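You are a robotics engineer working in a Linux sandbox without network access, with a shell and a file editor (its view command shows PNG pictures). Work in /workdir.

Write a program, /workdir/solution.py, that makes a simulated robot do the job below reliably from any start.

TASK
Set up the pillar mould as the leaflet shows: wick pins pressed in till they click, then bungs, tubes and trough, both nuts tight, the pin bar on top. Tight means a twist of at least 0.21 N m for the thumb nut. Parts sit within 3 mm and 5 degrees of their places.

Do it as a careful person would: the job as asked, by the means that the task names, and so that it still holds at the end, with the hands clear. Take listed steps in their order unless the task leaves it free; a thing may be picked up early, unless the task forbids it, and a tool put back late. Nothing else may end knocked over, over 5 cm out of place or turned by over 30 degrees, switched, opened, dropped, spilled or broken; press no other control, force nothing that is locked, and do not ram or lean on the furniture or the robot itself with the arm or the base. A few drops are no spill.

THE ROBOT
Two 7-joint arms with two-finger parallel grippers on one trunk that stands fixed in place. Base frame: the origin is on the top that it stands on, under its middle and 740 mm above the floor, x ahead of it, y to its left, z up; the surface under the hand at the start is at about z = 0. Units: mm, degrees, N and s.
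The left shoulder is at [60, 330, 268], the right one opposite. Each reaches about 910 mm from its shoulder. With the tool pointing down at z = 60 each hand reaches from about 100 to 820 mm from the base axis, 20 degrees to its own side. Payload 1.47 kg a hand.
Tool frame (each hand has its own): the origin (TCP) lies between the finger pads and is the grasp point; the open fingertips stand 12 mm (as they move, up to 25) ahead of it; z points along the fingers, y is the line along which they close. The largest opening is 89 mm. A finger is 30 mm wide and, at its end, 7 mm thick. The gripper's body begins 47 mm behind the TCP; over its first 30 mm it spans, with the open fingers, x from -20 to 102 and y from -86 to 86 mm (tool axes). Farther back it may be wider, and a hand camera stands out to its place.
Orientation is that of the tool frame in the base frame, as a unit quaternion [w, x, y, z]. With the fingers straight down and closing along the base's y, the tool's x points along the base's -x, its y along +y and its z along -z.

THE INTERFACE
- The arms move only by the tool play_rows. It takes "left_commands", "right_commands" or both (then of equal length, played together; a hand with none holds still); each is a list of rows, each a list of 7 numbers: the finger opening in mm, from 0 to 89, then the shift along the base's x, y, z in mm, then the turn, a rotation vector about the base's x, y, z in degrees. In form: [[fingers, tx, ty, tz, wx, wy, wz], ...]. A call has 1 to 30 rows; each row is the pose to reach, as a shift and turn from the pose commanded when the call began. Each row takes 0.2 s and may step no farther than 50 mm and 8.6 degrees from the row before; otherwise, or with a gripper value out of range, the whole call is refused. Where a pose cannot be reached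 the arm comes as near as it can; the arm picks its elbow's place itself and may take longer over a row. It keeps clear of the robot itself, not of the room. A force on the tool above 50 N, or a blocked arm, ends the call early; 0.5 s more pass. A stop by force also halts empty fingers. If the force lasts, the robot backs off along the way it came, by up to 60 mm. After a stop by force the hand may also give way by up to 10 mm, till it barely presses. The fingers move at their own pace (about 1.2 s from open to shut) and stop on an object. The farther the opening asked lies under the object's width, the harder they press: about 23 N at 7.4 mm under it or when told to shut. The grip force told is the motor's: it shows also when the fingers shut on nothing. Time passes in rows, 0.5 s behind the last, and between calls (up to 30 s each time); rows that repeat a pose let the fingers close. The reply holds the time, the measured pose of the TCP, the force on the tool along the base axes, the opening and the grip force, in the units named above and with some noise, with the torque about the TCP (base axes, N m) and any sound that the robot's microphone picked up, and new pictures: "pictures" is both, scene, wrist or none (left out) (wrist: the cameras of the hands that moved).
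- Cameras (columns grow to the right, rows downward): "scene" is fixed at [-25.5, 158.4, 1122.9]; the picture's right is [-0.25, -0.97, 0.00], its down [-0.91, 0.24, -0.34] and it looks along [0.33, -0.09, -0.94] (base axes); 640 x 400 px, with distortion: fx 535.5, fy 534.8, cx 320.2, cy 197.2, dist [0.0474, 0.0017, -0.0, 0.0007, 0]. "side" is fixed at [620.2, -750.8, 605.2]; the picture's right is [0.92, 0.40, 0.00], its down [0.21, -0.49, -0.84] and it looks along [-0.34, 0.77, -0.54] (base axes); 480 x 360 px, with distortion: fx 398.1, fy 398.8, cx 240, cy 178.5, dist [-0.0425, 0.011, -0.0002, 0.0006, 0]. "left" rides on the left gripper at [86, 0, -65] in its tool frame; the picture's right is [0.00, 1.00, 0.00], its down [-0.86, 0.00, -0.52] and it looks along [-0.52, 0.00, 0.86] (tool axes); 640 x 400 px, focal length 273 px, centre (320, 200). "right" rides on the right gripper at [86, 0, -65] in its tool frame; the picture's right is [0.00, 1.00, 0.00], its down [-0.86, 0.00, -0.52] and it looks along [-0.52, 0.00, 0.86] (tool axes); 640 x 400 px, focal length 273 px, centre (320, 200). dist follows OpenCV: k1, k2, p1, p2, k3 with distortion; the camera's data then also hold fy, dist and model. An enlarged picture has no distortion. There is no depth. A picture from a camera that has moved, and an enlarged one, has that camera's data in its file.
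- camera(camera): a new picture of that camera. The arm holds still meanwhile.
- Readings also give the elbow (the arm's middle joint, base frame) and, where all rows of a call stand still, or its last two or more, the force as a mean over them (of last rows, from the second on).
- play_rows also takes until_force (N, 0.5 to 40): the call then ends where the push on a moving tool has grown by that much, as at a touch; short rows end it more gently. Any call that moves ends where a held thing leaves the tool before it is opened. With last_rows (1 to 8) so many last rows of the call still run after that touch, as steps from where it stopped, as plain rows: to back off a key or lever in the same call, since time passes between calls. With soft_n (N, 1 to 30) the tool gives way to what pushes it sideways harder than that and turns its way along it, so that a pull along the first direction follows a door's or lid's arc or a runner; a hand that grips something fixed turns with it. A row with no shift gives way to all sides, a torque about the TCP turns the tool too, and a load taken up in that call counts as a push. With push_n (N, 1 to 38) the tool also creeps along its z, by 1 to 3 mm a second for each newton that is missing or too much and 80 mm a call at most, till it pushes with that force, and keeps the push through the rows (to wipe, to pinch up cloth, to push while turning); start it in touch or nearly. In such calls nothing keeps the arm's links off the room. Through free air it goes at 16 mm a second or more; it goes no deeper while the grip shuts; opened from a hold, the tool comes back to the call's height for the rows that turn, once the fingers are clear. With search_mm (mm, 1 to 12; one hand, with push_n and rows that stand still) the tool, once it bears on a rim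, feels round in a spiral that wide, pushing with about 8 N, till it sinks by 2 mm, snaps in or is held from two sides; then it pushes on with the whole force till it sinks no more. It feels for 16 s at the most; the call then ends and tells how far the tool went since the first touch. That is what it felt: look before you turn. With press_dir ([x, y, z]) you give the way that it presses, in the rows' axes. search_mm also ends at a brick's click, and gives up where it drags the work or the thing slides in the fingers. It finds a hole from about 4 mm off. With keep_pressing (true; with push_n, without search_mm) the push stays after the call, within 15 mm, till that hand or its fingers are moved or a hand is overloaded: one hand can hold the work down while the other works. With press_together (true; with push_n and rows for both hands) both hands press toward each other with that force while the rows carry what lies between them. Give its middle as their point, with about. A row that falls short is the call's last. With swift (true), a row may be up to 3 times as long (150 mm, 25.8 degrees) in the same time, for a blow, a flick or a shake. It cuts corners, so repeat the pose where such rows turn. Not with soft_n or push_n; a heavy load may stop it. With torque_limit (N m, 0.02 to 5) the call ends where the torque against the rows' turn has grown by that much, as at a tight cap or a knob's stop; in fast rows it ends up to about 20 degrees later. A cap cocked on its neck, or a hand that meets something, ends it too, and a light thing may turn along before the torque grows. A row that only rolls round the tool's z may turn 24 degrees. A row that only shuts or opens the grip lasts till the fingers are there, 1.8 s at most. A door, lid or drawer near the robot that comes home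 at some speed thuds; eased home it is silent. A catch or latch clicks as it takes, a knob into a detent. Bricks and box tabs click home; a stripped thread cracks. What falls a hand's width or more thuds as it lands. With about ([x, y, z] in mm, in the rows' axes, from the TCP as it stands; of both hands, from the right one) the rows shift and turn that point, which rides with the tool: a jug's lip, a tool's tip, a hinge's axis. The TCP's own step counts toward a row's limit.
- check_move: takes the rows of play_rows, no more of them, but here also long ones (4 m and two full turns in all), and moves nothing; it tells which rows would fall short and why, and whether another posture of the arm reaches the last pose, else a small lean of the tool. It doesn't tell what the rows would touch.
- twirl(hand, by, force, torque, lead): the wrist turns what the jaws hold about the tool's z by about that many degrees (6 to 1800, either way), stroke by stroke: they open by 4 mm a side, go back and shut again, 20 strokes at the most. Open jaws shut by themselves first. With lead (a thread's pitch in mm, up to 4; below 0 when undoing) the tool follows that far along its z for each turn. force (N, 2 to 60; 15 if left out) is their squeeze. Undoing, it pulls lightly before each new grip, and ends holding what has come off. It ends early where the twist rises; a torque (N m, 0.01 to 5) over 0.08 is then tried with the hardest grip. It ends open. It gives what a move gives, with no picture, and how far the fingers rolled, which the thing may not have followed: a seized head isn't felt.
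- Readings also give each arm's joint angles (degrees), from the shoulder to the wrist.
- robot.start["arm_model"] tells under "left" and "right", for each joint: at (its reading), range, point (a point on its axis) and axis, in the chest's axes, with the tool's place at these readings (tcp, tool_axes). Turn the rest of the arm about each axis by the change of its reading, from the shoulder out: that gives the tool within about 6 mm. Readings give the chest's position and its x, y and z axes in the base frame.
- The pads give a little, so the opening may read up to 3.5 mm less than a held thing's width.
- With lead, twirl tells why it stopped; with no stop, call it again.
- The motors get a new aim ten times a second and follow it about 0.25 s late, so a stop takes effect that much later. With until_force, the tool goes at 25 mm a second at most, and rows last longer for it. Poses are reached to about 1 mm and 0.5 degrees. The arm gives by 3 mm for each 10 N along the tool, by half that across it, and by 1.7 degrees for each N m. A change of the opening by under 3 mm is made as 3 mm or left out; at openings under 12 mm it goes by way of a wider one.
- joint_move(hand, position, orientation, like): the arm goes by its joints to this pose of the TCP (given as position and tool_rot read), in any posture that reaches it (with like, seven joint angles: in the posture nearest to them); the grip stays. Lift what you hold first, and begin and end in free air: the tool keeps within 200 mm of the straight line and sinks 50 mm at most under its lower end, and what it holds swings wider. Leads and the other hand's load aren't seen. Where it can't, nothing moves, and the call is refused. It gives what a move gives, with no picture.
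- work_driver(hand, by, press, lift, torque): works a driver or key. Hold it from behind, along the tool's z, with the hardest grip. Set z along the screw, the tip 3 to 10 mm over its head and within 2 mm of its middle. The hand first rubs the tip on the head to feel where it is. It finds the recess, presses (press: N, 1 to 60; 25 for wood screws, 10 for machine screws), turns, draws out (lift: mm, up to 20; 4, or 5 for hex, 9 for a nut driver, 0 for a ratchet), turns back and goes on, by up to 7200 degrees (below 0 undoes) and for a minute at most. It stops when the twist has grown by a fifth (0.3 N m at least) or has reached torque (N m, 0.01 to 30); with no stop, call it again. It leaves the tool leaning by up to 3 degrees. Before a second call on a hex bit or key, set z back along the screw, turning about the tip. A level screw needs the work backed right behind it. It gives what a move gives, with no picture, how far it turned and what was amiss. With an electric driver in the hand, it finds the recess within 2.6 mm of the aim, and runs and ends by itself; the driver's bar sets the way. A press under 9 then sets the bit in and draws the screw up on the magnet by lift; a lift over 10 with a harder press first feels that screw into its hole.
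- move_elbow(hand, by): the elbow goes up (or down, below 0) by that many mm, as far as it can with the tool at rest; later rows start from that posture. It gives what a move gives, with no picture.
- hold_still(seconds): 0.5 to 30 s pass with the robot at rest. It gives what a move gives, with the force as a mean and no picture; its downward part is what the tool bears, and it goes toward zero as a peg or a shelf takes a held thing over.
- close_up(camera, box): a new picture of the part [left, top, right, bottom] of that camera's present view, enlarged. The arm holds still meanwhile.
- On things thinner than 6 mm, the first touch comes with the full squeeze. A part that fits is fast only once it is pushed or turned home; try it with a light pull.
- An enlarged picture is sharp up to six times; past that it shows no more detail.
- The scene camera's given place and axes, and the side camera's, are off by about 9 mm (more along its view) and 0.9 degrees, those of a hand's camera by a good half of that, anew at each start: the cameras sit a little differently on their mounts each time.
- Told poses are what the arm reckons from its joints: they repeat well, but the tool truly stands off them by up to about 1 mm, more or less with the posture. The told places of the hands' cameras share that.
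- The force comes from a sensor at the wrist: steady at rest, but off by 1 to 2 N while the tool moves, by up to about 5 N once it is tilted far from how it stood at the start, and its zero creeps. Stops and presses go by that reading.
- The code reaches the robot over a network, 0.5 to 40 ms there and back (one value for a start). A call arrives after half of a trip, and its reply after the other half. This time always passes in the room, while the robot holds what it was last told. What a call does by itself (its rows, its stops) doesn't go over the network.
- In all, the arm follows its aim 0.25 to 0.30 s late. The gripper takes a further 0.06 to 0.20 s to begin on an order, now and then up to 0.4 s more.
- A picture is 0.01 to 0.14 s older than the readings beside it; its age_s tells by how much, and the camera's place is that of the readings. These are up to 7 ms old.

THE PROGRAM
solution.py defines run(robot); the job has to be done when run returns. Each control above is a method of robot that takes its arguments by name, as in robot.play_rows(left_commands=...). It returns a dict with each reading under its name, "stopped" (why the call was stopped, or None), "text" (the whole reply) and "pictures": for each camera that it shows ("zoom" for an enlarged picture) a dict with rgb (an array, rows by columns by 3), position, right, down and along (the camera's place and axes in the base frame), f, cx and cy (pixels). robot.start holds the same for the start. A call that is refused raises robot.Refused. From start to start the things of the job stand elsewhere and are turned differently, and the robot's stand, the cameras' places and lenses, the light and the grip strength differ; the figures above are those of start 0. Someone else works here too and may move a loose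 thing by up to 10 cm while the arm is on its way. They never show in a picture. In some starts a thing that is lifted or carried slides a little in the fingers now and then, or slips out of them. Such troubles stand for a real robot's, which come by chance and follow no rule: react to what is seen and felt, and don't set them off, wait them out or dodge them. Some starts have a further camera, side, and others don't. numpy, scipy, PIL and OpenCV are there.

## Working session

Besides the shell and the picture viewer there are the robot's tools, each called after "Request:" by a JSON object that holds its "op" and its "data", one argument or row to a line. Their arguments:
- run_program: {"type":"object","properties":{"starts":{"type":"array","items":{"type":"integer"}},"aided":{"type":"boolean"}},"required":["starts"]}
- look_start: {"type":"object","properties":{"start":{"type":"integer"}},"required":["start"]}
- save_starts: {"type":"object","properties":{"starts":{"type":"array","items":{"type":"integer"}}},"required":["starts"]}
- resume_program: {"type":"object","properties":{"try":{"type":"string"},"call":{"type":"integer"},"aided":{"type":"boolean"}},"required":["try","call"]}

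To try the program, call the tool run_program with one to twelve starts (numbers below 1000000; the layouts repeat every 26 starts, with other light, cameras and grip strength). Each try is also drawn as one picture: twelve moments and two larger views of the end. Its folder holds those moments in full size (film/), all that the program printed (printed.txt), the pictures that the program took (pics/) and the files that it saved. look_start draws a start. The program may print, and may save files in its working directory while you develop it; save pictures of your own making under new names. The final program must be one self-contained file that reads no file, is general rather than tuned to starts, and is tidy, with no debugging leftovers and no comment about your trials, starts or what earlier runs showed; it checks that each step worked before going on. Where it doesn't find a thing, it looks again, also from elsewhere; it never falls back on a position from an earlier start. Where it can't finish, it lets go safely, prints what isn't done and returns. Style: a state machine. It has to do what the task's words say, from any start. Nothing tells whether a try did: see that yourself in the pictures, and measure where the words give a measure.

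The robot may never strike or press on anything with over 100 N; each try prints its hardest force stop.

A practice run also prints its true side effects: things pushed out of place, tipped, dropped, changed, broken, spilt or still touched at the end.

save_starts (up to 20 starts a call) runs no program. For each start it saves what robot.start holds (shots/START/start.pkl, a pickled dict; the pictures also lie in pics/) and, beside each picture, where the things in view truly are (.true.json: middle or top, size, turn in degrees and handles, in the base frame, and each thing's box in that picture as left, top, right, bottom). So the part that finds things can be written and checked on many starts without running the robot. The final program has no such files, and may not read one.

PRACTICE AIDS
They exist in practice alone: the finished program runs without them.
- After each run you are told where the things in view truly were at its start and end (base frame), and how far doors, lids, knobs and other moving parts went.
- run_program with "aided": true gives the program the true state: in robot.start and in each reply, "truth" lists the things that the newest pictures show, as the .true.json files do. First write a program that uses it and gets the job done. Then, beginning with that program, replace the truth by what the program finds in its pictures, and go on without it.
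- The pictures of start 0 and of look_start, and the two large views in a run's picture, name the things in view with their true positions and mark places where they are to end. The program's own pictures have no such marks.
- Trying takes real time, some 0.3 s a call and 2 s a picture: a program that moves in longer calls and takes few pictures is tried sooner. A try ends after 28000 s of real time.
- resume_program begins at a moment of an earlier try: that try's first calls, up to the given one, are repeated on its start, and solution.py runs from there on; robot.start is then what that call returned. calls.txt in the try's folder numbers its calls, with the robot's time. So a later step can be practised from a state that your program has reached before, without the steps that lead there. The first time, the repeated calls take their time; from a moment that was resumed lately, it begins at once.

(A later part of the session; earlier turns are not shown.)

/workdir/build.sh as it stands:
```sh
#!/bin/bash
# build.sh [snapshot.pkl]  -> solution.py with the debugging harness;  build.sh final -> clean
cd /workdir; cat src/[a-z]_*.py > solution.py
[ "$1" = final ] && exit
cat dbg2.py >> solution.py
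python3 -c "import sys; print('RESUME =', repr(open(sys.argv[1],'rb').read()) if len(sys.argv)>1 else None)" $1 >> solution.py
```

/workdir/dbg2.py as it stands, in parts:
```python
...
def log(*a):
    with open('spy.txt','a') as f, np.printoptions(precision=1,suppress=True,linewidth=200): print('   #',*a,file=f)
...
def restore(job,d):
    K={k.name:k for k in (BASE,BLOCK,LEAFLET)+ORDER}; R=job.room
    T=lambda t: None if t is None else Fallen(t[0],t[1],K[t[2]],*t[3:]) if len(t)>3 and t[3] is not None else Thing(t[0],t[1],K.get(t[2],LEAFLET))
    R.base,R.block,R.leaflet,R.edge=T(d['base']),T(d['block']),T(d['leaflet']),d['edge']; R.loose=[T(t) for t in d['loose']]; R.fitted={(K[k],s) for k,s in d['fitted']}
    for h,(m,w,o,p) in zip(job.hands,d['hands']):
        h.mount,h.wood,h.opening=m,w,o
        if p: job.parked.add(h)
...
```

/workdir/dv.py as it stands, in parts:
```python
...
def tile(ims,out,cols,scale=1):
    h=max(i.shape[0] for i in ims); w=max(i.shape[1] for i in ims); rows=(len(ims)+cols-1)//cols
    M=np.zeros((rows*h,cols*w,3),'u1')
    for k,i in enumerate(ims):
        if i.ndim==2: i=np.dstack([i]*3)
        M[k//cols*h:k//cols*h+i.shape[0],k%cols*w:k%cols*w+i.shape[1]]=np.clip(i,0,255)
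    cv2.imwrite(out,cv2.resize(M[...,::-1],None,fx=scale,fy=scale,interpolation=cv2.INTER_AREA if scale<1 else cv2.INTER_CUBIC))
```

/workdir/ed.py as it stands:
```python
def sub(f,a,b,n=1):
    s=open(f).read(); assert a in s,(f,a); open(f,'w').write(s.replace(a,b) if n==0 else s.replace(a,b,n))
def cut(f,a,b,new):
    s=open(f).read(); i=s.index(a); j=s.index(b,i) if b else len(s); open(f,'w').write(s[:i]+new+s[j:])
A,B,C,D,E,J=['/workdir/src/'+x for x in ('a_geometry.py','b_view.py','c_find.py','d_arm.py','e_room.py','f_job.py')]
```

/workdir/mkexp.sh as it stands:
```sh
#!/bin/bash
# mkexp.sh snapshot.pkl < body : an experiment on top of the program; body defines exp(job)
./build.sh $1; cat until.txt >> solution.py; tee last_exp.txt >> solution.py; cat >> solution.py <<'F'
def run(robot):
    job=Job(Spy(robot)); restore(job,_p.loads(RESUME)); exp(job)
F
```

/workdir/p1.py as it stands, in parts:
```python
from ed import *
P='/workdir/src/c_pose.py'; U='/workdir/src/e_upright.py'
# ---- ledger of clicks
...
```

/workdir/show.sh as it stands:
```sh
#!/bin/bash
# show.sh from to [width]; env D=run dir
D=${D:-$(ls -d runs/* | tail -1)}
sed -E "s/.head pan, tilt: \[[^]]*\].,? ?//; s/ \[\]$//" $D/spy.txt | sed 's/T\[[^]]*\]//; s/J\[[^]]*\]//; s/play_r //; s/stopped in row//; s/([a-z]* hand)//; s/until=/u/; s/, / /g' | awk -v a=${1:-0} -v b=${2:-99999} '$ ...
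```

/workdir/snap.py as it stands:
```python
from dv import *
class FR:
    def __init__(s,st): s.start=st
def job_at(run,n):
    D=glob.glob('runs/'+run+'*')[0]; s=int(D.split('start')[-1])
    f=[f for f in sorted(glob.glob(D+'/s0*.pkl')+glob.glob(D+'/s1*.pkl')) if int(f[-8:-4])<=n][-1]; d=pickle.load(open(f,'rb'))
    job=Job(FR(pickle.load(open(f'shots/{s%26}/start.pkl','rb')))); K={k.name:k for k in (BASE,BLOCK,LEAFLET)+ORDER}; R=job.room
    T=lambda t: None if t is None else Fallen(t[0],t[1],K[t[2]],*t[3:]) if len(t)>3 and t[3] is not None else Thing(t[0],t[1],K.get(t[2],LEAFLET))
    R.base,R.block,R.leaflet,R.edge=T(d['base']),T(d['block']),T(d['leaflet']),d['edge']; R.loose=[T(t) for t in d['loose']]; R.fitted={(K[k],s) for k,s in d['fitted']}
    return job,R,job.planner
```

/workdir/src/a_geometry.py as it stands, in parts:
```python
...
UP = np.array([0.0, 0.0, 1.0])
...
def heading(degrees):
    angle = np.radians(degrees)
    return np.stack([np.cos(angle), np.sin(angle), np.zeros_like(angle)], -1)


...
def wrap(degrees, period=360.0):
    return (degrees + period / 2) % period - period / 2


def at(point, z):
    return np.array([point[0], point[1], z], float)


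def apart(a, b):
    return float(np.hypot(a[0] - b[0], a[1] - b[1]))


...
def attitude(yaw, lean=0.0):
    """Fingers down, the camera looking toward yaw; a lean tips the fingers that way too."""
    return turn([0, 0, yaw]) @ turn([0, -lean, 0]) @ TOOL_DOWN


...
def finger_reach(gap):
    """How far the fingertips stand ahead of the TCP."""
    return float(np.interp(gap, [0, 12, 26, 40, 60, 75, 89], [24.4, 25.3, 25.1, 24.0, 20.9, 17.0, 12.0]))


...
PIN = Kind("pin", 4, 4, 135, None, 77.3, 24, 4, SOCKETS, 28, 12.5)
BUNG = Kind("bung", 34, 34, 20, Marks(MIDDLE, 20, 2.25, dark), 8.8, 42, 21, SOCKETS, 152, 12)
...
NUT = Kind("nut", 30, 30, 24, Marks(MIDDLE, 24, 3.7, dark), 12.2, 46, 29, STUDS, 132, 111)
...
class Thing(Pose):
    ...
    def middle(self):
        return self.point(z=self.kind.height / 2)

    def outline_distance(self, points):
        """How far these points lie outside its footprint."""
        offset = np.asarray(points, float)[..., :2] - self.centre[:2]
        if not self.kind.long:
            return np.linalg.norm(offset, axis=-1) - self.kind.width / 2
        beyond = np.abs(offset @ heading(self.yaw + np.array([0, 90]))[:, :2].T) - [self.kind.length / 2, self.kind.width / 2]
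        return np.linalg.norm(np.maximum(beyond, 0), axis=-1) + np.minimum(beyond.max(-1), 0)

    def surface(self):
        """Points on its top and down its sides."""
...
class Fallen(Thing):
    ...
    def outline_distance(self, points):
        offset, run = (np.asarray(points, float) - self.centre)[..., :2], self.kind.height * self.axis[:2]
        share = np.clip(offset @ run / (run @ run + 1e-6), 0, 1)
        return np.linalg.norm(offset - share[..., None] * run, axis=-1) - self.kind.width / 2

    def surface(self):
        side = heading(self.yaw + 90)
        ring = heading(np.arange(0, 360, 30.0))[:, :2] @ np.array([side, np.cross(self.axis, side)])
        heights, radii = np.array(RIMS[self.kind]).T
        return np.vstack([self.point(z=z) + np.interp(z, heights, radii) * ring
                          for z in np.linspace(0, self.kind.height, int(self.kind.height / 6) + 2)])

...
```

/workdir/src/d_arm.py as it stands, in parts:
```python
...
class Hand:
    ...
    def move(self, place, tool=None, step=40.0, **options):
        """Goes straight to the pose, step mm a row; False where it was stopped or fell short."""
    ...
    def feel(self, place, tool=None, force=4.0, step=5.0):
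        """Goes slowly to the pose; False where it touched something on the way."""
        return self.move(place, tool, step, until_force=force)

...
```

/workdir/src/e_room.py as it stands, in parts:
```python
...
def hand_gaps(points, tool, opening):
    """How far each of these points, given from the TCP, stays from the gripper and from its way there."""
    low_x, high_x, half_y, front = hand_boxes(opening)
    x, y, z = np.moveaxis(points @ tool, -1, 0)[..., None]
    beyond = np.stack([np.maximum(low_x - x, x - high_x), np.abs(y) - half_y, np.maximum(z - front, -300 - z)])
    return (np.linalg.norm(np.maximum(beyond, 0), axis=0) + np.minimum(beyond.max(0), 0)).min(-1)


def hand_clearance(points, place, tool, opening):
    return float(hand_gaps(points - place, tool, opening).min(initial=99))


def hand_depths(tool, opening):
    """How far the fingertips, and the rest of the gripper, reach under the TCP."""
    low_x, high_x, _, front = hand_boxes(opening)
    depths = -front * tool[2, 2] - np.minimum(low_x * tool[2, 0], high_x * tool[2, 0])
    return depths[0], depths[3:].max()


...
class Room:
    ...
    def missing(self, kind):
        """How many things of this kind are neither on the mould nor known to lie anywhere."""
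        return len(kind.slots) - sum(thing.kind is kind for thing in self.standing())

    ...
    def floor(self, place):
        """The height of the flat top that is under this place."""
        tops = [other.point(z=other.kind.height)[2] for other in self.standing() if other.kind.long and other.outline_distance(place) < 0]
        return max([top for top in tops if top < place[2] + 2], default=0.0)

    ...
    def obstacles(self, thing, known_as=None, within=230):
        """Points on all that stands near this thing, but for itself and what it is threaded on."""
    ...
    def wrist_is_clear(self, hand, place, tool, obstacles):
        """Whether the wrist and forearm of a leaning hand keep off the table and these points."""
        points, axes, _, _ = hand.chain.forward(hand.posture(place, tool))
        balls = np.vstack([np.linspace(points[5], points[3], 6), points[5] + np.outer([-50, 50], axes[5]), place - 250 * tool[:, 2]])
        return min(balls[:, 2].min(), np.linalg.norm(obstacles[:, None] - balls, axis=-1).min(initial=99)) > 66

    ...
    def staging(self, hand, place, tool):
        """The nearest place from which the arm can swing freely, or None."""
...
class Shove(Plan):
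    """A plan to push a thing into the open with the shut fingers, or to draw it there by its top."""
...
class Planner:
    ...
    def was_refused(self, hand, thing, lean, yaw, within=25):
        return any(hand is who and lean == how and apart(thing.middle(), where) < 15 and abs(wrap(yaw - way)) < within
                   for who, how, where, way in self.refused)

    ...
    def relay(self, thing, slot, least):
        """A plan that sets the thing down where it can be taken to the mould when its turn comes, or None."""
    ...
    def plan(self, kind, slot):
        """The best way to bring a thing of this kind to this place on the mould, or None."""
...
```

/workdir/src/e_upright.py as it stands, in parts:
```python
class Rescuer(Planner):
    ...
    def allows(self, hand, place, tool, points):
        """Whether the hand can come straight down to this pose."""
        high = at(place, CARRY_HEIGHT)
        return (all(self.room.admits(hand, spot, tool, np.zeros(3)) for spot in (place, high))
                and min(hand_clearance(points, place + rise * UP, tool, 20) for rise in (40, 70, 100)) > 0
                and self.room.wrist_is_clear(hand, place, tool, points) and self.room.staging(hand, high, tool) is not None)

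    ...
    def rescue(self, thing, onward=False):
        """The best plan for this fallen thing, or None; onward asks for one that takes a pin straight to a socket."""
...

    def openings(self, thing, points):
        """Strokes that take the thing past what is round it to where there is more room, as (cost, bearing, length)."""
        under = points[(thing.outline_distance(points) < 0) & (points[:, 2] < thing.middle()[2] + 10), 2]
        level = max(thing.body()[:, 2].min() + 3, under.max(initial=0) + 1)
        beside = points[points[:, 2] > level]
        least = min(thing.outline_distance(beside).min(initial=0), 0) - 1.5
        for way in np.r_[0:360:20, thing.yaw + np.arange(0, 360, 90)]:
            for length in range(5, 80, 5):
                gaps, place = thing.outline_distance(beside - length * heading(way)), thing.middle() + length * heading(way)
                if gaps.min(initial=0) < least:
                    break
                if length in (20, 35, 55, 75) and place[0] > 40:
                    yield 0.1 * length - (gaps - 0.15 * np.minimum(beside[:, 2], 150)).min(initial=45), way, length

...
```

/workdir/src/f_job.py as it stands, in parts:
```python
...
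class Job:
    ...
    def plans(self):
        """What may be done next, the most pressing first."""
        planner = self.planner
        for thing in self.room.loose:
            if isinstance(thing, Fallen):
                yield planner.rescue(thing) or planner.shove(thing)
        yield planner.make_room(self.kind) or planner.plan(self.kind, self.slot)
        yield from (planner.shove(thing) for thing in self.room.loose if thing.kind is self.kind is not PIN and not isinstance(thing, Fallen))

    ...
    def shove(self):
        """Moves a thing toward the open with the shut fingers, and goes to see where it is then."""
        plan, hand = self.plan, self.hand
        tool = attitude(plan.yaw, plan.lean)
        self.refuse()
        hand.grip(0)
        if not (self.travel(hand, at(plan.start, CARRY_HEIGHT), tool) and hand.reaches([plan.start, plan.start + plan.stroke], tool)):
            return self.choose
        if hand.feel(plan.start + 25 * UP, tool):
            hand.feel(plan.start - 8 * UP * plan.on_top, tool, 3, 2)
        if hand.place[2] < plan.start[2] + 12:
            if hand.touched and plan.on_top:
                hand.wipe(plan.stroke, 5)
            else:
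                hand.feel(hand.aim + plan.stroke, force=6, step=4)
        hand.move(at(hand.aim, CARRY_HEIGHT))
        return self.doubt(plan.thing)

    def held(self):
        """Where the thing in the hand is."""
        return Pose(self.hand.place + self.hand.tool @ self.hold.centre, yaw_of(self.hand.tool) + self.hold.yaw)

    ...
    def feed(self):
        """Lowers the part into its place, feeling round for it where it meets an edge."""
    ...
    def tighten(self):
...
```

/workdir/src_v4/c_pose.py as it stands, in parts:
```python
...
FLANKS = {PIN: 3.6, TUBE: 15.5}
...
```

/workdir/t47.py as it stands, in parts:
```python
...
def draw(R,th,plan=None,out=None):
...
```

View /workdir/m.png

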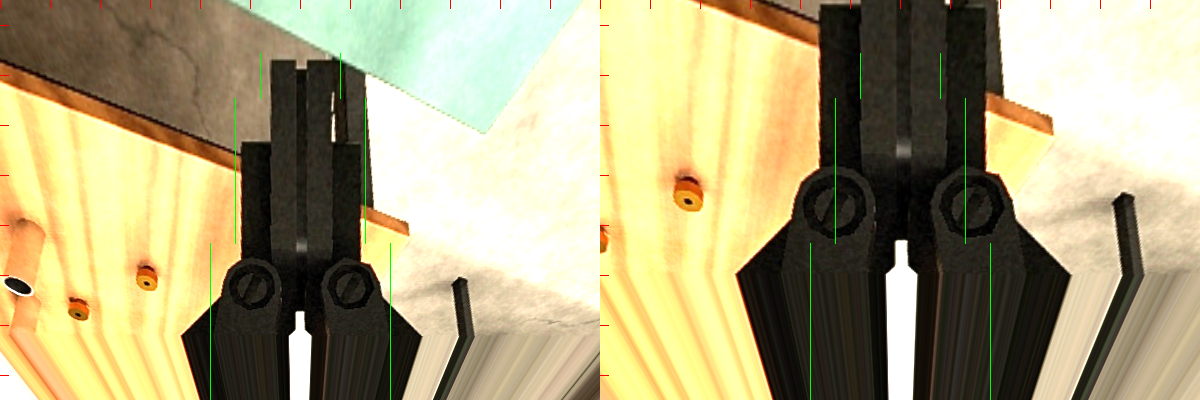

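```bash
cd /workdir; cat > p2.py <<'F'
from ed import *
U='/workdir/src/e_upright.py'
sub(U,"                and self.room.wrist_is_clear(hand, place, tool, points) and self.room.staging(hand, high, tool) is not None)",
"""                and (tool[2, 2] < -0.95 or self.room.wrist_is_clear(hand, place, tool, points))
                and self.room.staging(hand, high, tool) is not None)""")
cut(U,"    def openings(self",None,'''    def clear_round(self, thing):
        """A plan that takes away a part which stands close by a fallen thing, or None."""
        close = (other for other in self.room.loose if other.kind is not PIN and not isinstance(other, Fallen)
                 and other.outline_distance(thing.middle()) > 0 and other.outline_distance(thing.surface()).min() < 32)
        return next(filter(None, (self.relay(other, other.kind.slots[0], self.LEAST) for other in close)), None)

    def openings(self, thing, points):
        """Strokes that take the thing, or the leading end of a pin, to where there is more room, as (cost, bearing, length)."""
        under = points[(thing.outline_distance(points) < 0) & (points[:, 2] < thing.middle()[2] + 10), 2]
        level = max(thing.body()[:, 2].min() + 3, under.max(initial=0) + 1)
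        beside = points[points[:, 2] > level]
        least = min(thing.outline_distance(beside).min(initial=0), 0) - 1.5
        for way in np.r_[0:360:20, thing.yaw + np.arange(0, 360, 90)]:
            lengthwise = thing.kind is PIN and abs(wrap(way - thing.yaw, 180)) < 10
            front = Thing(thing.middle() + 50 * heading(way), way, PIN) if lengthwise else thing
            for length in range(5, 200 if lengthwise else 80, 5):
                shifted, place = beside - length * heading(way), front.middle() + length * heading(way)
                if thing.outline_distance(shifted).min(initial=0) < least or place[1] < self.room.edge - 1150:
                    break
                if length in (20, 35, 55, 75, 105, 135, 165, 195) and place[0] > 40:
                    yield 0.1 * length - (front.outline_distance(shifted) - 0.15 * np.minimum(beside[:, 2], 150)).min(initial=45), way, length

    def contacts(self, thing):
        """Ways to set the fingers to a thing, as (cost, twist from the stroke, lean, station on it, offset aside, overlap)."""
        shares = (0.5, 0.15, 0.85) if isinstance(thing, Fallen) and thing.kind in FLANKS else (0.5,)
        for twist, lean, share, overlap in product(range(0, 360, 45), (0, 20, -20, 38, -38, -55), shares, (0, 10, 22)):
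            cost = abs(lean) / 6 + 4 * bool(twist % 180) + 12 * abs(share - 0.5) + 1.2 * overlap
            broadside = thing.kind is PIN and twist % 180 == 90 and not (lean or overlap)
            for aside in (0, 5, -5, 10, -10, 14, -14) if broadside else (0,):
                yield cost + abs(aside) / 3 - 10 * broadside, twist, lean, share * thing.kind.height, aside, overlap

    def shove(self, thing):
        """The best plan that moves a thing which cannot be gripped toward the open, or None."""
        points, body = self.room.obstacles(thing, thing, 400), thing.body()
        near = points[thing.outline_distance(points) < 260]
        hands = sorted(self.room.hands, key=lambda hand: abs(apart(thing.middle(), hand.shoulder) - 380))
        options = product(sorted(self.openings(thing, near))[:24], self.contacts(thing))
        barred = set()
        for (_, way, length), (_, twist, lean, station, aside, overlap) in sorted(options, key=lambda pair: pair[0][0] + pair[1][0]):
            yaw, forward, point = way + twist, heading(way), thing.point(z=station)
            tool = attitude(yaw, lean)
            tip = tool @ [15 * np.sign(lean), 0, finger_reach(0)]
            lane = body[np.abs((body - point) @ heading(way + 90) - aside) < 8 + abs(aside)]
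            back = ((point - lane) @ forward).max() + 3 + 9 * abs(tool[:, 1] @ forward) + 16 * abs(tool[:, 0] @ forward) * (not lean) - overlap
            low = max(self.room.floor(point) + 0.5, lane[:, 2].min() + 0.2 * thing.kind.width - 0.5)
            start = at(point - back * forward + aside * heading(way + 90), low) - tip
            starts = start + np.arange(0, 36 if overlap else 1, 3.0)[:, None] * UP
            free = hand_gaps(body - starts[:, None], tool, 0).min(1) > (-3 if overlap else 1)
            start = starts[free.argmax()]
            stroke = (min(length, 28) if free.argmax() else length + 3) * forward
            higher = near[near[:, 2] > start[2] + tip[2] - 0.3]
            if free.any() and start[2] - hand_depths(tool, 0)[1] > 8 and all(
                    hand_clearance(higher, place, tool, 0) > 1.5 for place in np.linspace(start, start + stroke, 3 + length // 20)):
                for hand in hands:
                    attempt = hand, round(yaw % 360 / 10), lean, length > 75
                    if attempt not in barred and not self.was_refused(hand, thing, lean, yaw):
                        barred.add(attempt)
                        if all(self.allows(hand, place, tool, points) for place in (start, start + stroke)):
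                            return Shove(hand, thing, lean, yaw, yaw, 0.0, None, start, stroke, bool(free.argmax()))
        return None
''')
sub(J,"yield planner.rescue(thing) or planner.shove(thing)","yield planner.rescue(thing) or planner.clear_round(thing) or planner.shove(thing)")
sub(J,"hand.feel(plan.start - 8 * UP * plan.on_top, tool, 3, 2)","hand.feel(plan.start - (8 if plan.on_top else 1) * UP, tool, 3, 2)")
F
python3 p2.py
cat > t49.py <<'F'
from t47 import *
ims=[]
for run,n in (('051_start81',186),('051_start88',252),('051_start88',1355)):
    J,R,P=job_at(run,n)
    th=[t for t in R.loose if isinstance(t,Fallen)][0]
    for k in range(2):
        t0=time.time(); r=P.rescue(th); c=P.clear_round(th); p=P.shove(th)
        print(run,n,'rescue',r and (r.hand.name,r.lean,r.tipping),'clear',c and (c.thing.kind.name,c.spot.centre.round(),c.room),'shove',p and (p.hand.name,round(p.yaw),p.lean,p.start,p.stroke,p.on_top),'%.1fs'%(time.time()-t0))
        ims.append(draw(R,th,p))
        if c: c.thing.centre,c.thing.yaw=c.spot.centre,c.spot.yaw
tile(ims,'m.png',3,0.7)
F
timeout 500 python3 t49.py
```

```text
051_start81 186 rescue None clear ('trough', array([ 510., -201.,    0.]), 10.394265942282102) shove ('left', 0, 0, array([263.84, 229.96,  24.9 ]), array([ -0.06, -23.  ,   0.  ]), False) 4.2s
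051_start81 186 rescue None clear None shove ('left', 0, 0, array([263.84, 229.96,  24.9 ]), array([  -0.35, -138.  ,    0.  ]), False) 1.4s
051_start88 252 rescue ('left', 0, 0.0) clear ('trough', array([166., -45.,   0.]), 14.0) shove ('left', 530, 0, array([293.94, 327.03,  24.9 ]), array([ -3.99, -22.65,   0.  ]), False) 7.5s
051_start88 252 rescue ('left', 0, 0.0) clear None shove ('left', 350, 0, array([256.58, 172.72,  24.9 ]), array([ 3.99, 22.65,  0.  ]), False) 3.0s
051_start88 1355 rescue None clear ('trough', array([166., -45.,   0.]), 14.0) shove ('left', 530, 0, array([290.27, 295.79,  24.9 ]), array([ -3.99, -22.65,   0.  ]), False) 9.1s
051_start88 1355 rescue ('left', -8, -0.0) clear None shove ('left', 340, 0, array([244.51, 144.3 ,  24.9 ]), array([ 7.85, 21.62,  0.  ]), False) 0.8s
```

View /workdir/m.png

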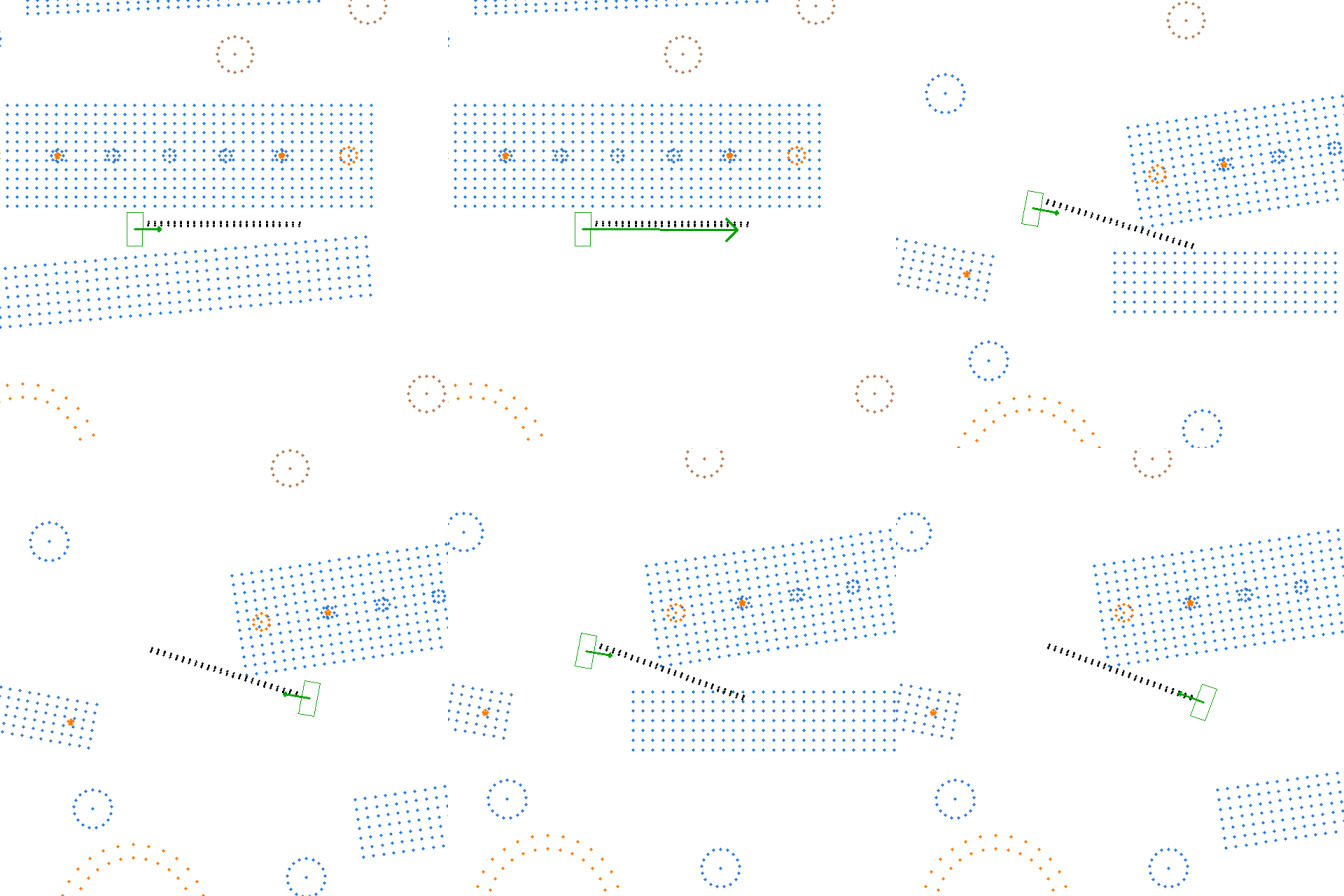

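```bash
cd /workdir; cat > p3.py <<'F'
from ed import *
U='/workdir/src/e_upright.py'
sub(U,"""                    yield 0.1 * length - (front.outline_distance(shifted) - 0.15 * np.minimum(beside[:, 2], 150)).min(initial=45), way, length""",
"""                    rooms = [(part.outline_distance(shifted) - 0.15 * np.minimum(beside[:, 2], 150)).min(initial=45) for part in (thing, front)]
                    yield 0.1 * length - 0.3 * rooms[0] - 0.7 * rooms[1], way, length""")
sub('/workdir/dbg2.py',"    for h,(m,w,o,p) in zip(job.hands,d['hands']):\n        h.mount","    job.ear.home=sum(k is PIN for k,s in R.fitted)\n    for h,(m,w,o,p) in zip(job.hands,d['hands']):\n        h.mount")
F
python3 p3.py; timeout 300 python3 t49.py; ls runs/051_start81/s0[0-2]*.pkl | tail -22 | xargs -n1 basename | tr '\n' ' '; D=runs/051_start81 ./show.sh 160 190
```

```text
051_start81 186 rescue None clear ('trough', array([ 510., -201.,    0.]), 10.394265942282102) shove ('left', 0, 0, array([263.84, 229.96,  24.9 ]), array([ -0.06, -23.  ,   0.  ]), False) 3.3s
051_start81 186 rescue None clear None shove ('left', 200, 20, array([261.27, 147.77,  28.56]), array([-35.71, -13.  ,   0.  ]), False) 3.5s
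051_start88 252 rescue ('left', 0, 0.0) clear ('trough', array([166., -45.,   0.]), 14.0) shove ('left', 530, 0, array([293.94, 327.03,  24.9 ]), array([ -3.99, -22.65,   0.  ]), False) 5.0s
051_start88 252 rescue ('left', 0, 0.0) clear None shove ('left', 350, 0, array([256.58, 172.72,  24.9 ]), array([ 3.99, 22.65,  0.  ]), False) 3.2s
051_start88 1355 rescue None clear ('trough', array([166., -45.,   0.]), 14.0) shove ('left', 530, 0, array([290.27, 295.79,  24.9 ]), array([ -3.99, -22.65,   0.  ]), False) 6.2s
051_start88 1355 rescue ('left', -8, -0.0) clear None shove ('left', 340, 0, array([244.51, 144.3 ,  24.9 ]), array([ 7.85, 21.62,  0.  ]), False) 1.4s
s0078.pkl s0083.pkl s0096.pkl s0099.pkl s0102.pkl s0107.pkl s0113.pkl s0115.pkl s0120.pkl s0133.pkl s0137.pkl s0140.pkl s0144.pkl s0150.pkl s0152.pkl s0155.pkl s0186.pkl s0198.pkl s0231.pkl s0243.pkl s0276.pkl s0286.pkl 160 joint_ l t259.3 [417.8 165.3 285.5] F[0.0 -0.5 -0.1]  g70.4 
161 hold_s r secon=0.5 t260.3 [190.8 -687.4 379.9] F[0.0 0.2 0.1]  g88.7 
163 joint_ l t262.3 [380.5 301.7 284.9] F[0.0 -0.1 0.3]  g70.4 
164 hold_s r secon=0.5 t263.3 [190.8 -687.4 379.9] F[0.0 0.2 0.1]  g88.7 
   #  locate pin [159 162 165] 269,150,1/90 187,251,13/91 197,136,13/91
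166 joint_ l t279.2 [212.8 55.2 285.0] F[0.1 -0.2 0.1]  g70.4 
167 hold_s r secon=0.5 t280.2 [190.8 -687.4 379.9] F[-0.2 0.1 0.1]  g88.7 
169 joint_ l t282.2 [353.4 78.8 285.3] F[-0.2 -0.3 -0.2]  g70.4 
170 hold_s r secon=0.5 t283.2 [190.8 -687.4 379.9] F[0.0 0.3 0.1]  g88.7 
172 joint_ l t285.1 [354.5 219.9 285.0] F[0.0 -0.6 -0.1]  g70.4 
173 hold_s r secon=0.5 t286.1 [190.8 -687.4 379.9] F[-0.1 0.2 0.2]  g88.7 
   # NOTE locate pin [168 171 174] 269,150,2/90 230,162,61/89 197,138,14/91
175 joint_ l t296.8 [212.3 55.2 285.8] F[-0.1 -0.2 0.0]  g70.4 
176 hold_s r secon=0.5 t297.9 [190.9 -687.4 379.9] F[-0.1 0.3 0.1]  g88.7 
   # NOTE pt 177 0.0
   # NOTE pt 178 0.8
179 joint_ l t300.0 [352.7 78.3 284.9] F[-0.1 -0.3 -0.2]  g70.4 
180 hold_s r secon=0.5 t301.0 [190.9 -687.4 379.9] F[0.0 0.1 0.1]  g88.7 
   # NOTE pt 181 0.0
   # NOTE pt 182 0.6
183 joint_ l t303.0 [353.5 220.5 285.2] F[0.1 -0.5 0.2]  g70.4 
184 hold_s r secon=0.5 t304.0 [190.9 -687.4 379.9] F[-0.1 0.2 0.2]  g88.7 
   # NOTE pt 185 1.0
   # NOTE pt 186 0.5
   # > hunt -> choose
   # PLAN pin -50.0 right (268.8 218.0 2 -90.1) lean -20 yaw -45 -45 room 0.0 spot None real 436 Shove end -20
   # > choose -> shove
187 r t307.0 [190.8 -687.4 379.8] F[0.0 0.1 0.2]  g0.0 
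188 joint_ l t309.5 [189.6 688.0 380.4] F[-0.2 -0.4 0.2]  g70.4 
189 hold_s r secon=0.5 t310.5 [190.8 -687.4 379.7] F[-0.1 0.2 0.1]  g0.0 
190 joint_ r t314.5 [275.2 172.2 285.2] F[-0.1 0.1 0.0]  g0.0 
```

```bash
cd /workdir; cat > p4.py <<'F'
from ed import *
U='/workdir/src/e_upright.py'
sub(U,"""        for twist, lean, share, overlap in product(range(0, 360, 45), (0, 20, -20, 38, -38, -55), shares, (0, 10, 22)):""",
"""        overlaps = (0,) if thing.kind is PIN else (0, 10, 22)
        for twist, lean, share, overlap in product(range(0, 360, 45), (0, 20, -20, 38, -38, -55), shares, overlaps):""")
sub(U,"twist % 180 == 90 and not (lean or overlap)","twist % 180 == 90 and not lean")
F
python3 p4.py; timeout 300 python3 t49.py | head -2
./mkexp.sh runs/051_start81/s0186.pkl <<'F'
def exp(job):
    job.slot=-50.0
    t0=_t.time()
    until(job,lambda: not any(isinstance(t,Fallen) for t in job.room.loose) and job.room.missing(PIN)==0 or _t.time()-t0>1100)
    log('NOTE pin phase over')
    # one bung
    for kind,slot in ((BUNG,100.0),(BUNG,-100.0)):
        job.kind,job.slot=kind,slot; job.plan=job.planner.plan(kind,slot); job.hand=job.plan.hand
        until(job,lambda:True,job.approach)
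    # the nut, off on purpose
    for _ in range(3):
        job.kind,job.slot=NUT,160.0; job.plan=job.planner.plan(NUT,160.0); job.hand=job.plan.hand
        log('NOTE nut plan',job.plan.spot is not None)
        state=job.approach
        while state not in (job.feed,job.choose): state=state()
        if state==job.feed: break
    c=job.target.centre.copy()
    for off in ((0,0),(2.5,0),(0,3.2),(-3,-2.5),(5,0),(1.5,-1.5)):
        job.hand.move(at(job.hand.aim,190)); job.target.centre=c+[*off,0]
        r=job.feed(); log('NOTE off',off,r.__name__,job.held().centre-c,job.hand.text[-300:])
        if r!=job.tighten: return
    job.tighten()
F
```

```text
051_start81 186 rescue None clear ('trough', array([ 510., -201.,    0.]), 10.394265942282102) shove ('left', 0, 0, array([263.84, 229.96,  24.9 ]), array([ -0.06, -23.  ,   0.  ]), False) 4.3s
051_start81 186 rescue None clear None shove None 5.2s
```

Request:
{"op": "resume_program", "data": {
  "try": "051_start81",
  "call": 186
}}

```text
start 81: the program crashed; ended at 583 s after 166 calls; force stops 0; side effects: none; picture: runs/052_start81/film.png
truly, at the start (base frame, mm): mould base middle [330.0, 200.0, 63.0], turned -90.0 degrees; bung middle [352.0, 648.0, 10.0], turned 41.0 degrees; mould tube middle [420.0, 141.0, 45.0], turned -95.0 degrees; bung middle [137.0, 521.0, 10.0], turned -58.0 degrees; mould tube middle [463.0, 21.0, 45.0], turned -94.0 degrees; bung middle [317.0, 564.0, 10.0], turned 102.0 degrees; mould tube middle [118.0, -31.0, 45.0], turned -158.0 degrees; bung middle [434.0, 370.0, 10.0], turned 106.0 degrees; mould tube middle [442.0, -114.0, 45.0], turned 156.0 degrees; bung middle [135.0, 425.0, 10.0], turned 118.0 degrees; mould tube middle [406.0, -260.0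, 45.0], turned 42.0 degrees; pouring trough middle [220.0, 198.0, 8.0], turned -85.0 degrees; pin bar middle [472.0, 196.0, 8.0], turned 92.0 degrees; wick pin middle [257.0, 615.0, 74.0], turned 90.0 degrees; wick pin middle [257.0, 575.0, 74.0], turned 90.0 degrees; wick pin middle [260.0, 533.0, 74.0], turned 90.0 degrees
truly, at the end (base frame, mm): mould base middle [330.0, 200.0, 63.0], turned -90.0 degrees; bung middle [352.0, 648.0, 10.0], turned 41.0 degrees; mould tube middle [420.0, 141.0, 45.0], turned -95.0 degrees; bung middle [137.0, 521.0, 10.0], turned -58.0 degrees; mould tube middle [463.0, 21.0, 45.0], turned -94.0 degrees; bung middle [317.0, 564.0, 10.0], turned 102.0 degrees; mould tube middle [118.0, -31.0, 45.0], turned -158.0 degrees; bung middle [434.0, 370.0, 10.0], turned 106.0 degrees; mould tube middle [442.0, -114.0, 45.0], turned 156.0 degrees; bung middle [135.0, 425.0, 10.0], turned 118.0 degrees; mould tube middle [406.0, -260.0, 45.0], turned 42.0 degrees; pouring trough middle [511.0, -202.0, 8.0], turned 89.0 degrees; pin bar middle [472.0, 196.0, 8.0], turned 92.0 degrees; wick pin middle [330.0, 250.0, 80.0], turned -27.0 degrees; wick pin middle [330.0, 150.0, 80.0], turned -27.0 degrees; wick pin middle [271.0, 152.0, 2.0], turned 179.0 degrees
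Traceback (most recent call last):
  File "solution.py", line 2147, in run
    job=Job(Spy(robot)); restore(job,_p.loads(RESUME)); exp(job)
                                                        ~~~^^^^^
  File "solution.py", line 2127, in exp
    until(job,lambda: not any(isinstance(t,Fallen) for t in job.room.loose) and job.room.missing(PIN)==0 or _t.time()-t0>1100)
    ~~~~~^^^^^^^^^^^^^^^^^^^^^^^^^^^^^^^^^^^^^^^^^^^^^^^^^^^^^^^^^^^^^^^^^^^^^^^^^^^^^^^^^^^^^^^^^^^^^^^^^^^^^^^^^^^^^^^^^^^^^
  File "solution.py", line 2122, in until
    try: state=state()
               ~~~~~^^
  File "solution.py", line 2078, in g
    r=f(self,*a,**k); P=self.plan
  File "solution.py", line 1721, in choose
    self.count(f"finding a {self.kind.name} within reach for {self.slot:+.0f}", 2)
    ~~~~~~~~~~^^^^^^^^^^^^^^^^^^^^^^^^^^^^^^^^^^^^^^^^^^^^^^^^^^^^^^^^^^^^^^^^^^^^
  File "solution.py", line 1440, in count
    raise Stuck(f"{step} did not work")
<run_path>.Stuck: finding a pin within reach for +0 did not work
```

```bash
cd /workdir; python3 - <<'F'
from ed import *
U='/workdir/src/e_upright.py'
sub(U,"product(sorted(self.openings(thing, near))[:24], self.contacts(thing))","product(sorted(self.openings(thing, near))[:60], self.contacts(thing))")
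F
timeout 300 python3 t49.py | head -2; ./brief.sh 052_start81; ls runs/052_start81/s*.pkl; tail -3 runs/052_start81/calls.txt; grep -n "" runs/052_start81/calls.txt | sed -n '1,3p;186,190p'
```

```text
051_start81 186 rescue None clear ('trough', array([ 510., -201.,    0.]), 10.394265942282102) shove ('left', 0, 0, array([263.84, 229.96,  24.9 ]), array([ -0.06, -23.  ,   0.  ]), False) 5.2s
051_start81 186 rescue None clear None shove ('left', 0, 0, array([263.84, 229.96,  24.9 ]), array([  -0.35, -138.  ,    0.  ]), False) 5.8s
== 052_start81
0: trough -50 l (216 196) lean-15 RELAY T25.8
26: pin -50 l (259 573) T122.1 T123.0 T114.2 {out 102.2} T115.2 ppp SNAP@59
62: pin 50 l (259 613) T122.8 T123.9 T113.9 {out 101.9} T115.0 ppp SNAP@93
runs/052_start81/s0000.pkl
runs/052_start81/s0005.pkl
runs/052_start81/s0012.pkl
runs/052_start81/s0015.pkl
runs/052_start81/s0026.pkl
runs/052_start81/s0031.pkl
runs/052_start81/s0037.pkl
runs/052_start81/s0039.pkl
runs/052_start81/s0043.pkl
runs/052_start81/s0056.pkl
runs/052_start81/s0059.pkl
runs/052_start81/s0062.pkl
runs/052_start81/s0066.pkl
runs/052_start81/s0072.pkl
runs/052_start81/s0074.pkl
runs/052_start81/s0078.pkl
runs/052_start81/s0090.pkl
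runs/052_start81/s0093.pkl
runs/052_start81/s0096.pkl
runs/052_start81/s0130.pkl
runs/052_start81/s0166.pkl
350 582.0 s hold_still
351 582.7 s play_rows
352 582.7 s camera
1:1 3.4 s joint_move
2:2 4.4 s hold_still
3:3 4.4 s camera
186:186 304.1 s close_up
187:187 310.0 s joint_move
188:188 311.0 s hold_still
189:189 311.7 s play_rows
190:190 313.1 s play_rows
```

```bash
cd /workdir; cp last_exp.txt x1.txt; ./mkexp.sh runs/051_start81/s0186.pkl < x1.txt
```

```text
(no output)
```

Request:
{"op": "resume_program", "data": {
  "try": "051_start81",
  "call": 186
}}

```text
start 81: the program crashed; ended at 873 s after 314 calls; force stops 0; side effects: none; picture: runs/053_start81/film.png
truly, at the start (base frame, mm): mould base middle [330.0, 200.0, 63.0], turned -90.0 degrees; bung middle [352.0, 648.0, 10.0], turned 41.0 degrees; mould tube middle [420.0, 141.0, 45.0], turned -95.0 degrees; bung middle [137.0, 521.0, 10.0], turned -58.0 degrees; mould tube middle [463.0, 21.0, 45.0], turned -94.0 degrees; bung middle [317.0, 564.0, 10.0], turned 102.0 degrees; mould tube middle [118.0, -31.0, 45.0], turned -158.0 degrees; bung middle [434.0, 370.0, 10.0], turned 106.0 degrees; mould tube middle [442.0, -114.0, 45.0], turned 156.0 degrees; bung middle [135.0, 425.0, 10.0], turned 118.0 degrees; mould tube middle [406.0, -260.0, 45.0], turned 42.0 degrees; pouring trough middle [220.0, 198.0, 8.0], turned -85.0 degrees; pin bar middle [472.0, 196.0, 8.0], turned 92.0 degrees; wick pin middle [257.0, 615.0, 74.0], turned 90.0 degrees; wick pin middle [257.0, 575.0, 74.0], turned 90.0 degrees; wick pin middle [260.0, 533.0, 74.0], turned 90.0 degrees
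truly, at the end (base frame, mm): mould base middle [332.0, 206.0, 63.0], turned -91.0 degrees; bung middle [331.0, 106.0, 22.0], turned -64.0 degrees; mould tube middle [420.0, 141.0, 45.0], turned -95.0 degrees; bung middle [137.0, 521.0, 10.0], turned -58.0 degrees; mould tube middle [463.0, 21.0, 45.0], turned -94.0 degrees; bung middle [317.0, 564.0, 10.0], turned 102.0 degrees; mould tube middle [118.0, -31.0, 45.0], turned -158.0 degrees; bung middle [333.0, 306.0, 22.0], turned 65.0 degrees; mould tube middle [442.0, -114.0, 45.0], turned 156.0 degrees; bung middle [135.0, 425.0, 10.0], turned 118.0 degrees; mould tube middle [406.0, -260.0, 45.0], turned 42.0 degrees; pouring trough middle [511.0, -201.0, 8.0], turned 90.0 degrees; pin bar middle [472.0, 196.0, 8.0], turned 92.0 degrees; wick pin middle [257.0, 615.0, 74.0], turned 90.0 degrees; wick pin middle [257.0, 575.0, 74.0], turned 90.0 degrees; wick pin middle [332.0, 206.0, 80.0], turned 96.0 degrees
Traceback (most recent call last):
  File "solution.py", line 2147, in run
    job=Job(Spy(robot)); restore(job,_p.loads(RESUME)); exp(job)
                                                        ~~~^^^^^
  File "solution.py", line 2143, in exp
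    r=job.feed(); log('NOTE off',off,r.__name__,job.held().centre-c,job.hand.text[-300:])
  File "solution.py", line 2078, in g
    r=f(self,*a,**k); P=self.plan
  File "solution.py", line 1922, in feed
    if hand.feel(top, tool):
       ~~~~~~~~~^^^^^^^^^^^
  File "solution.py", line 795, in feel
    return self.move(place, tool, step, until_force=force)
           ~~~~~~~~~^^^^^^^^^^^^^^^^^^^^^^^^^^^^^^^^^^^^^^
  File "solution.py", line 789, in move
    arrived = self.follow(reply, self.aim + rows[-1][1:4], turn(rows[-1][4:]) @ self.aim_tool)
  File "solution.py", line 2114, in _follow2
    way=place-self.aim; r=_follow(self,reply,place,tool,straight)
                          ~~~~~~~^^^^^^^^^^^^^^^^^^^^^^^^^^^^^^^^
  File "solution.py", line 746, in follow
    self.read(reply)
    ~~~~~~~~~^^^^^^^
  File "solution.py", line 738, in read
    raise Slipped
<run_path>.Slipped
```

```bash
cd /workdir; ./brief.sh 053_start81 | cut -c1-900
```

```text
== 053_start81
0: trough -50 l (216 196) lean-15 RELAY T26.4
26: pin -50 l (269 218) T24.2 {locate pin [50, 53, 56] 268,52,2/90} {pt 59 0.0} {pt 60 0.8} {pt 63 0.0} {pt 64 0.2} {pt 67 -1.0} {pt 68 0.0}
68: pin -50 l (268 119) RELAY T24.6 T54.4 {locate pin [102, 105, 108] 262,544,31/90} {pt 111 -1.0} {pt 112 0.2} {pt 115 -1.0} {pt 116 0.4} {pt 119 -1.0} {pt 120 0.6}
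120: pin -50 l (329 546) RELAY {locate pin [152, 155, 158] 259,544,31/90} {pt 161 -1.0} {pt 162 0.9} {pt 165 -1.0} {pt 166 0.9} {pt 169 -1.0} {pt 170 0.6}
170: pin -50 l (326 545) lean-45 nomark@186 nomark@187 nomark@187 T148.1 T148.2 T137.9 {out 126.8} T146.7 T148.0 T148.1 T148.0 T148.0 T148.0 T138.0 {out 126.9} T146.0 T148.0 T145.4 ppp SNAP@229 {pin phase over} THUD@255 THUD@281 {nut plan False} nomark@302 nomark@305 nomark@305 T162.3 p {off (0, 0) tighten [  1.2   0.2 118.2]  went since the first touch: [-0.1, -0.1, -0.3]} LEFT@314
```

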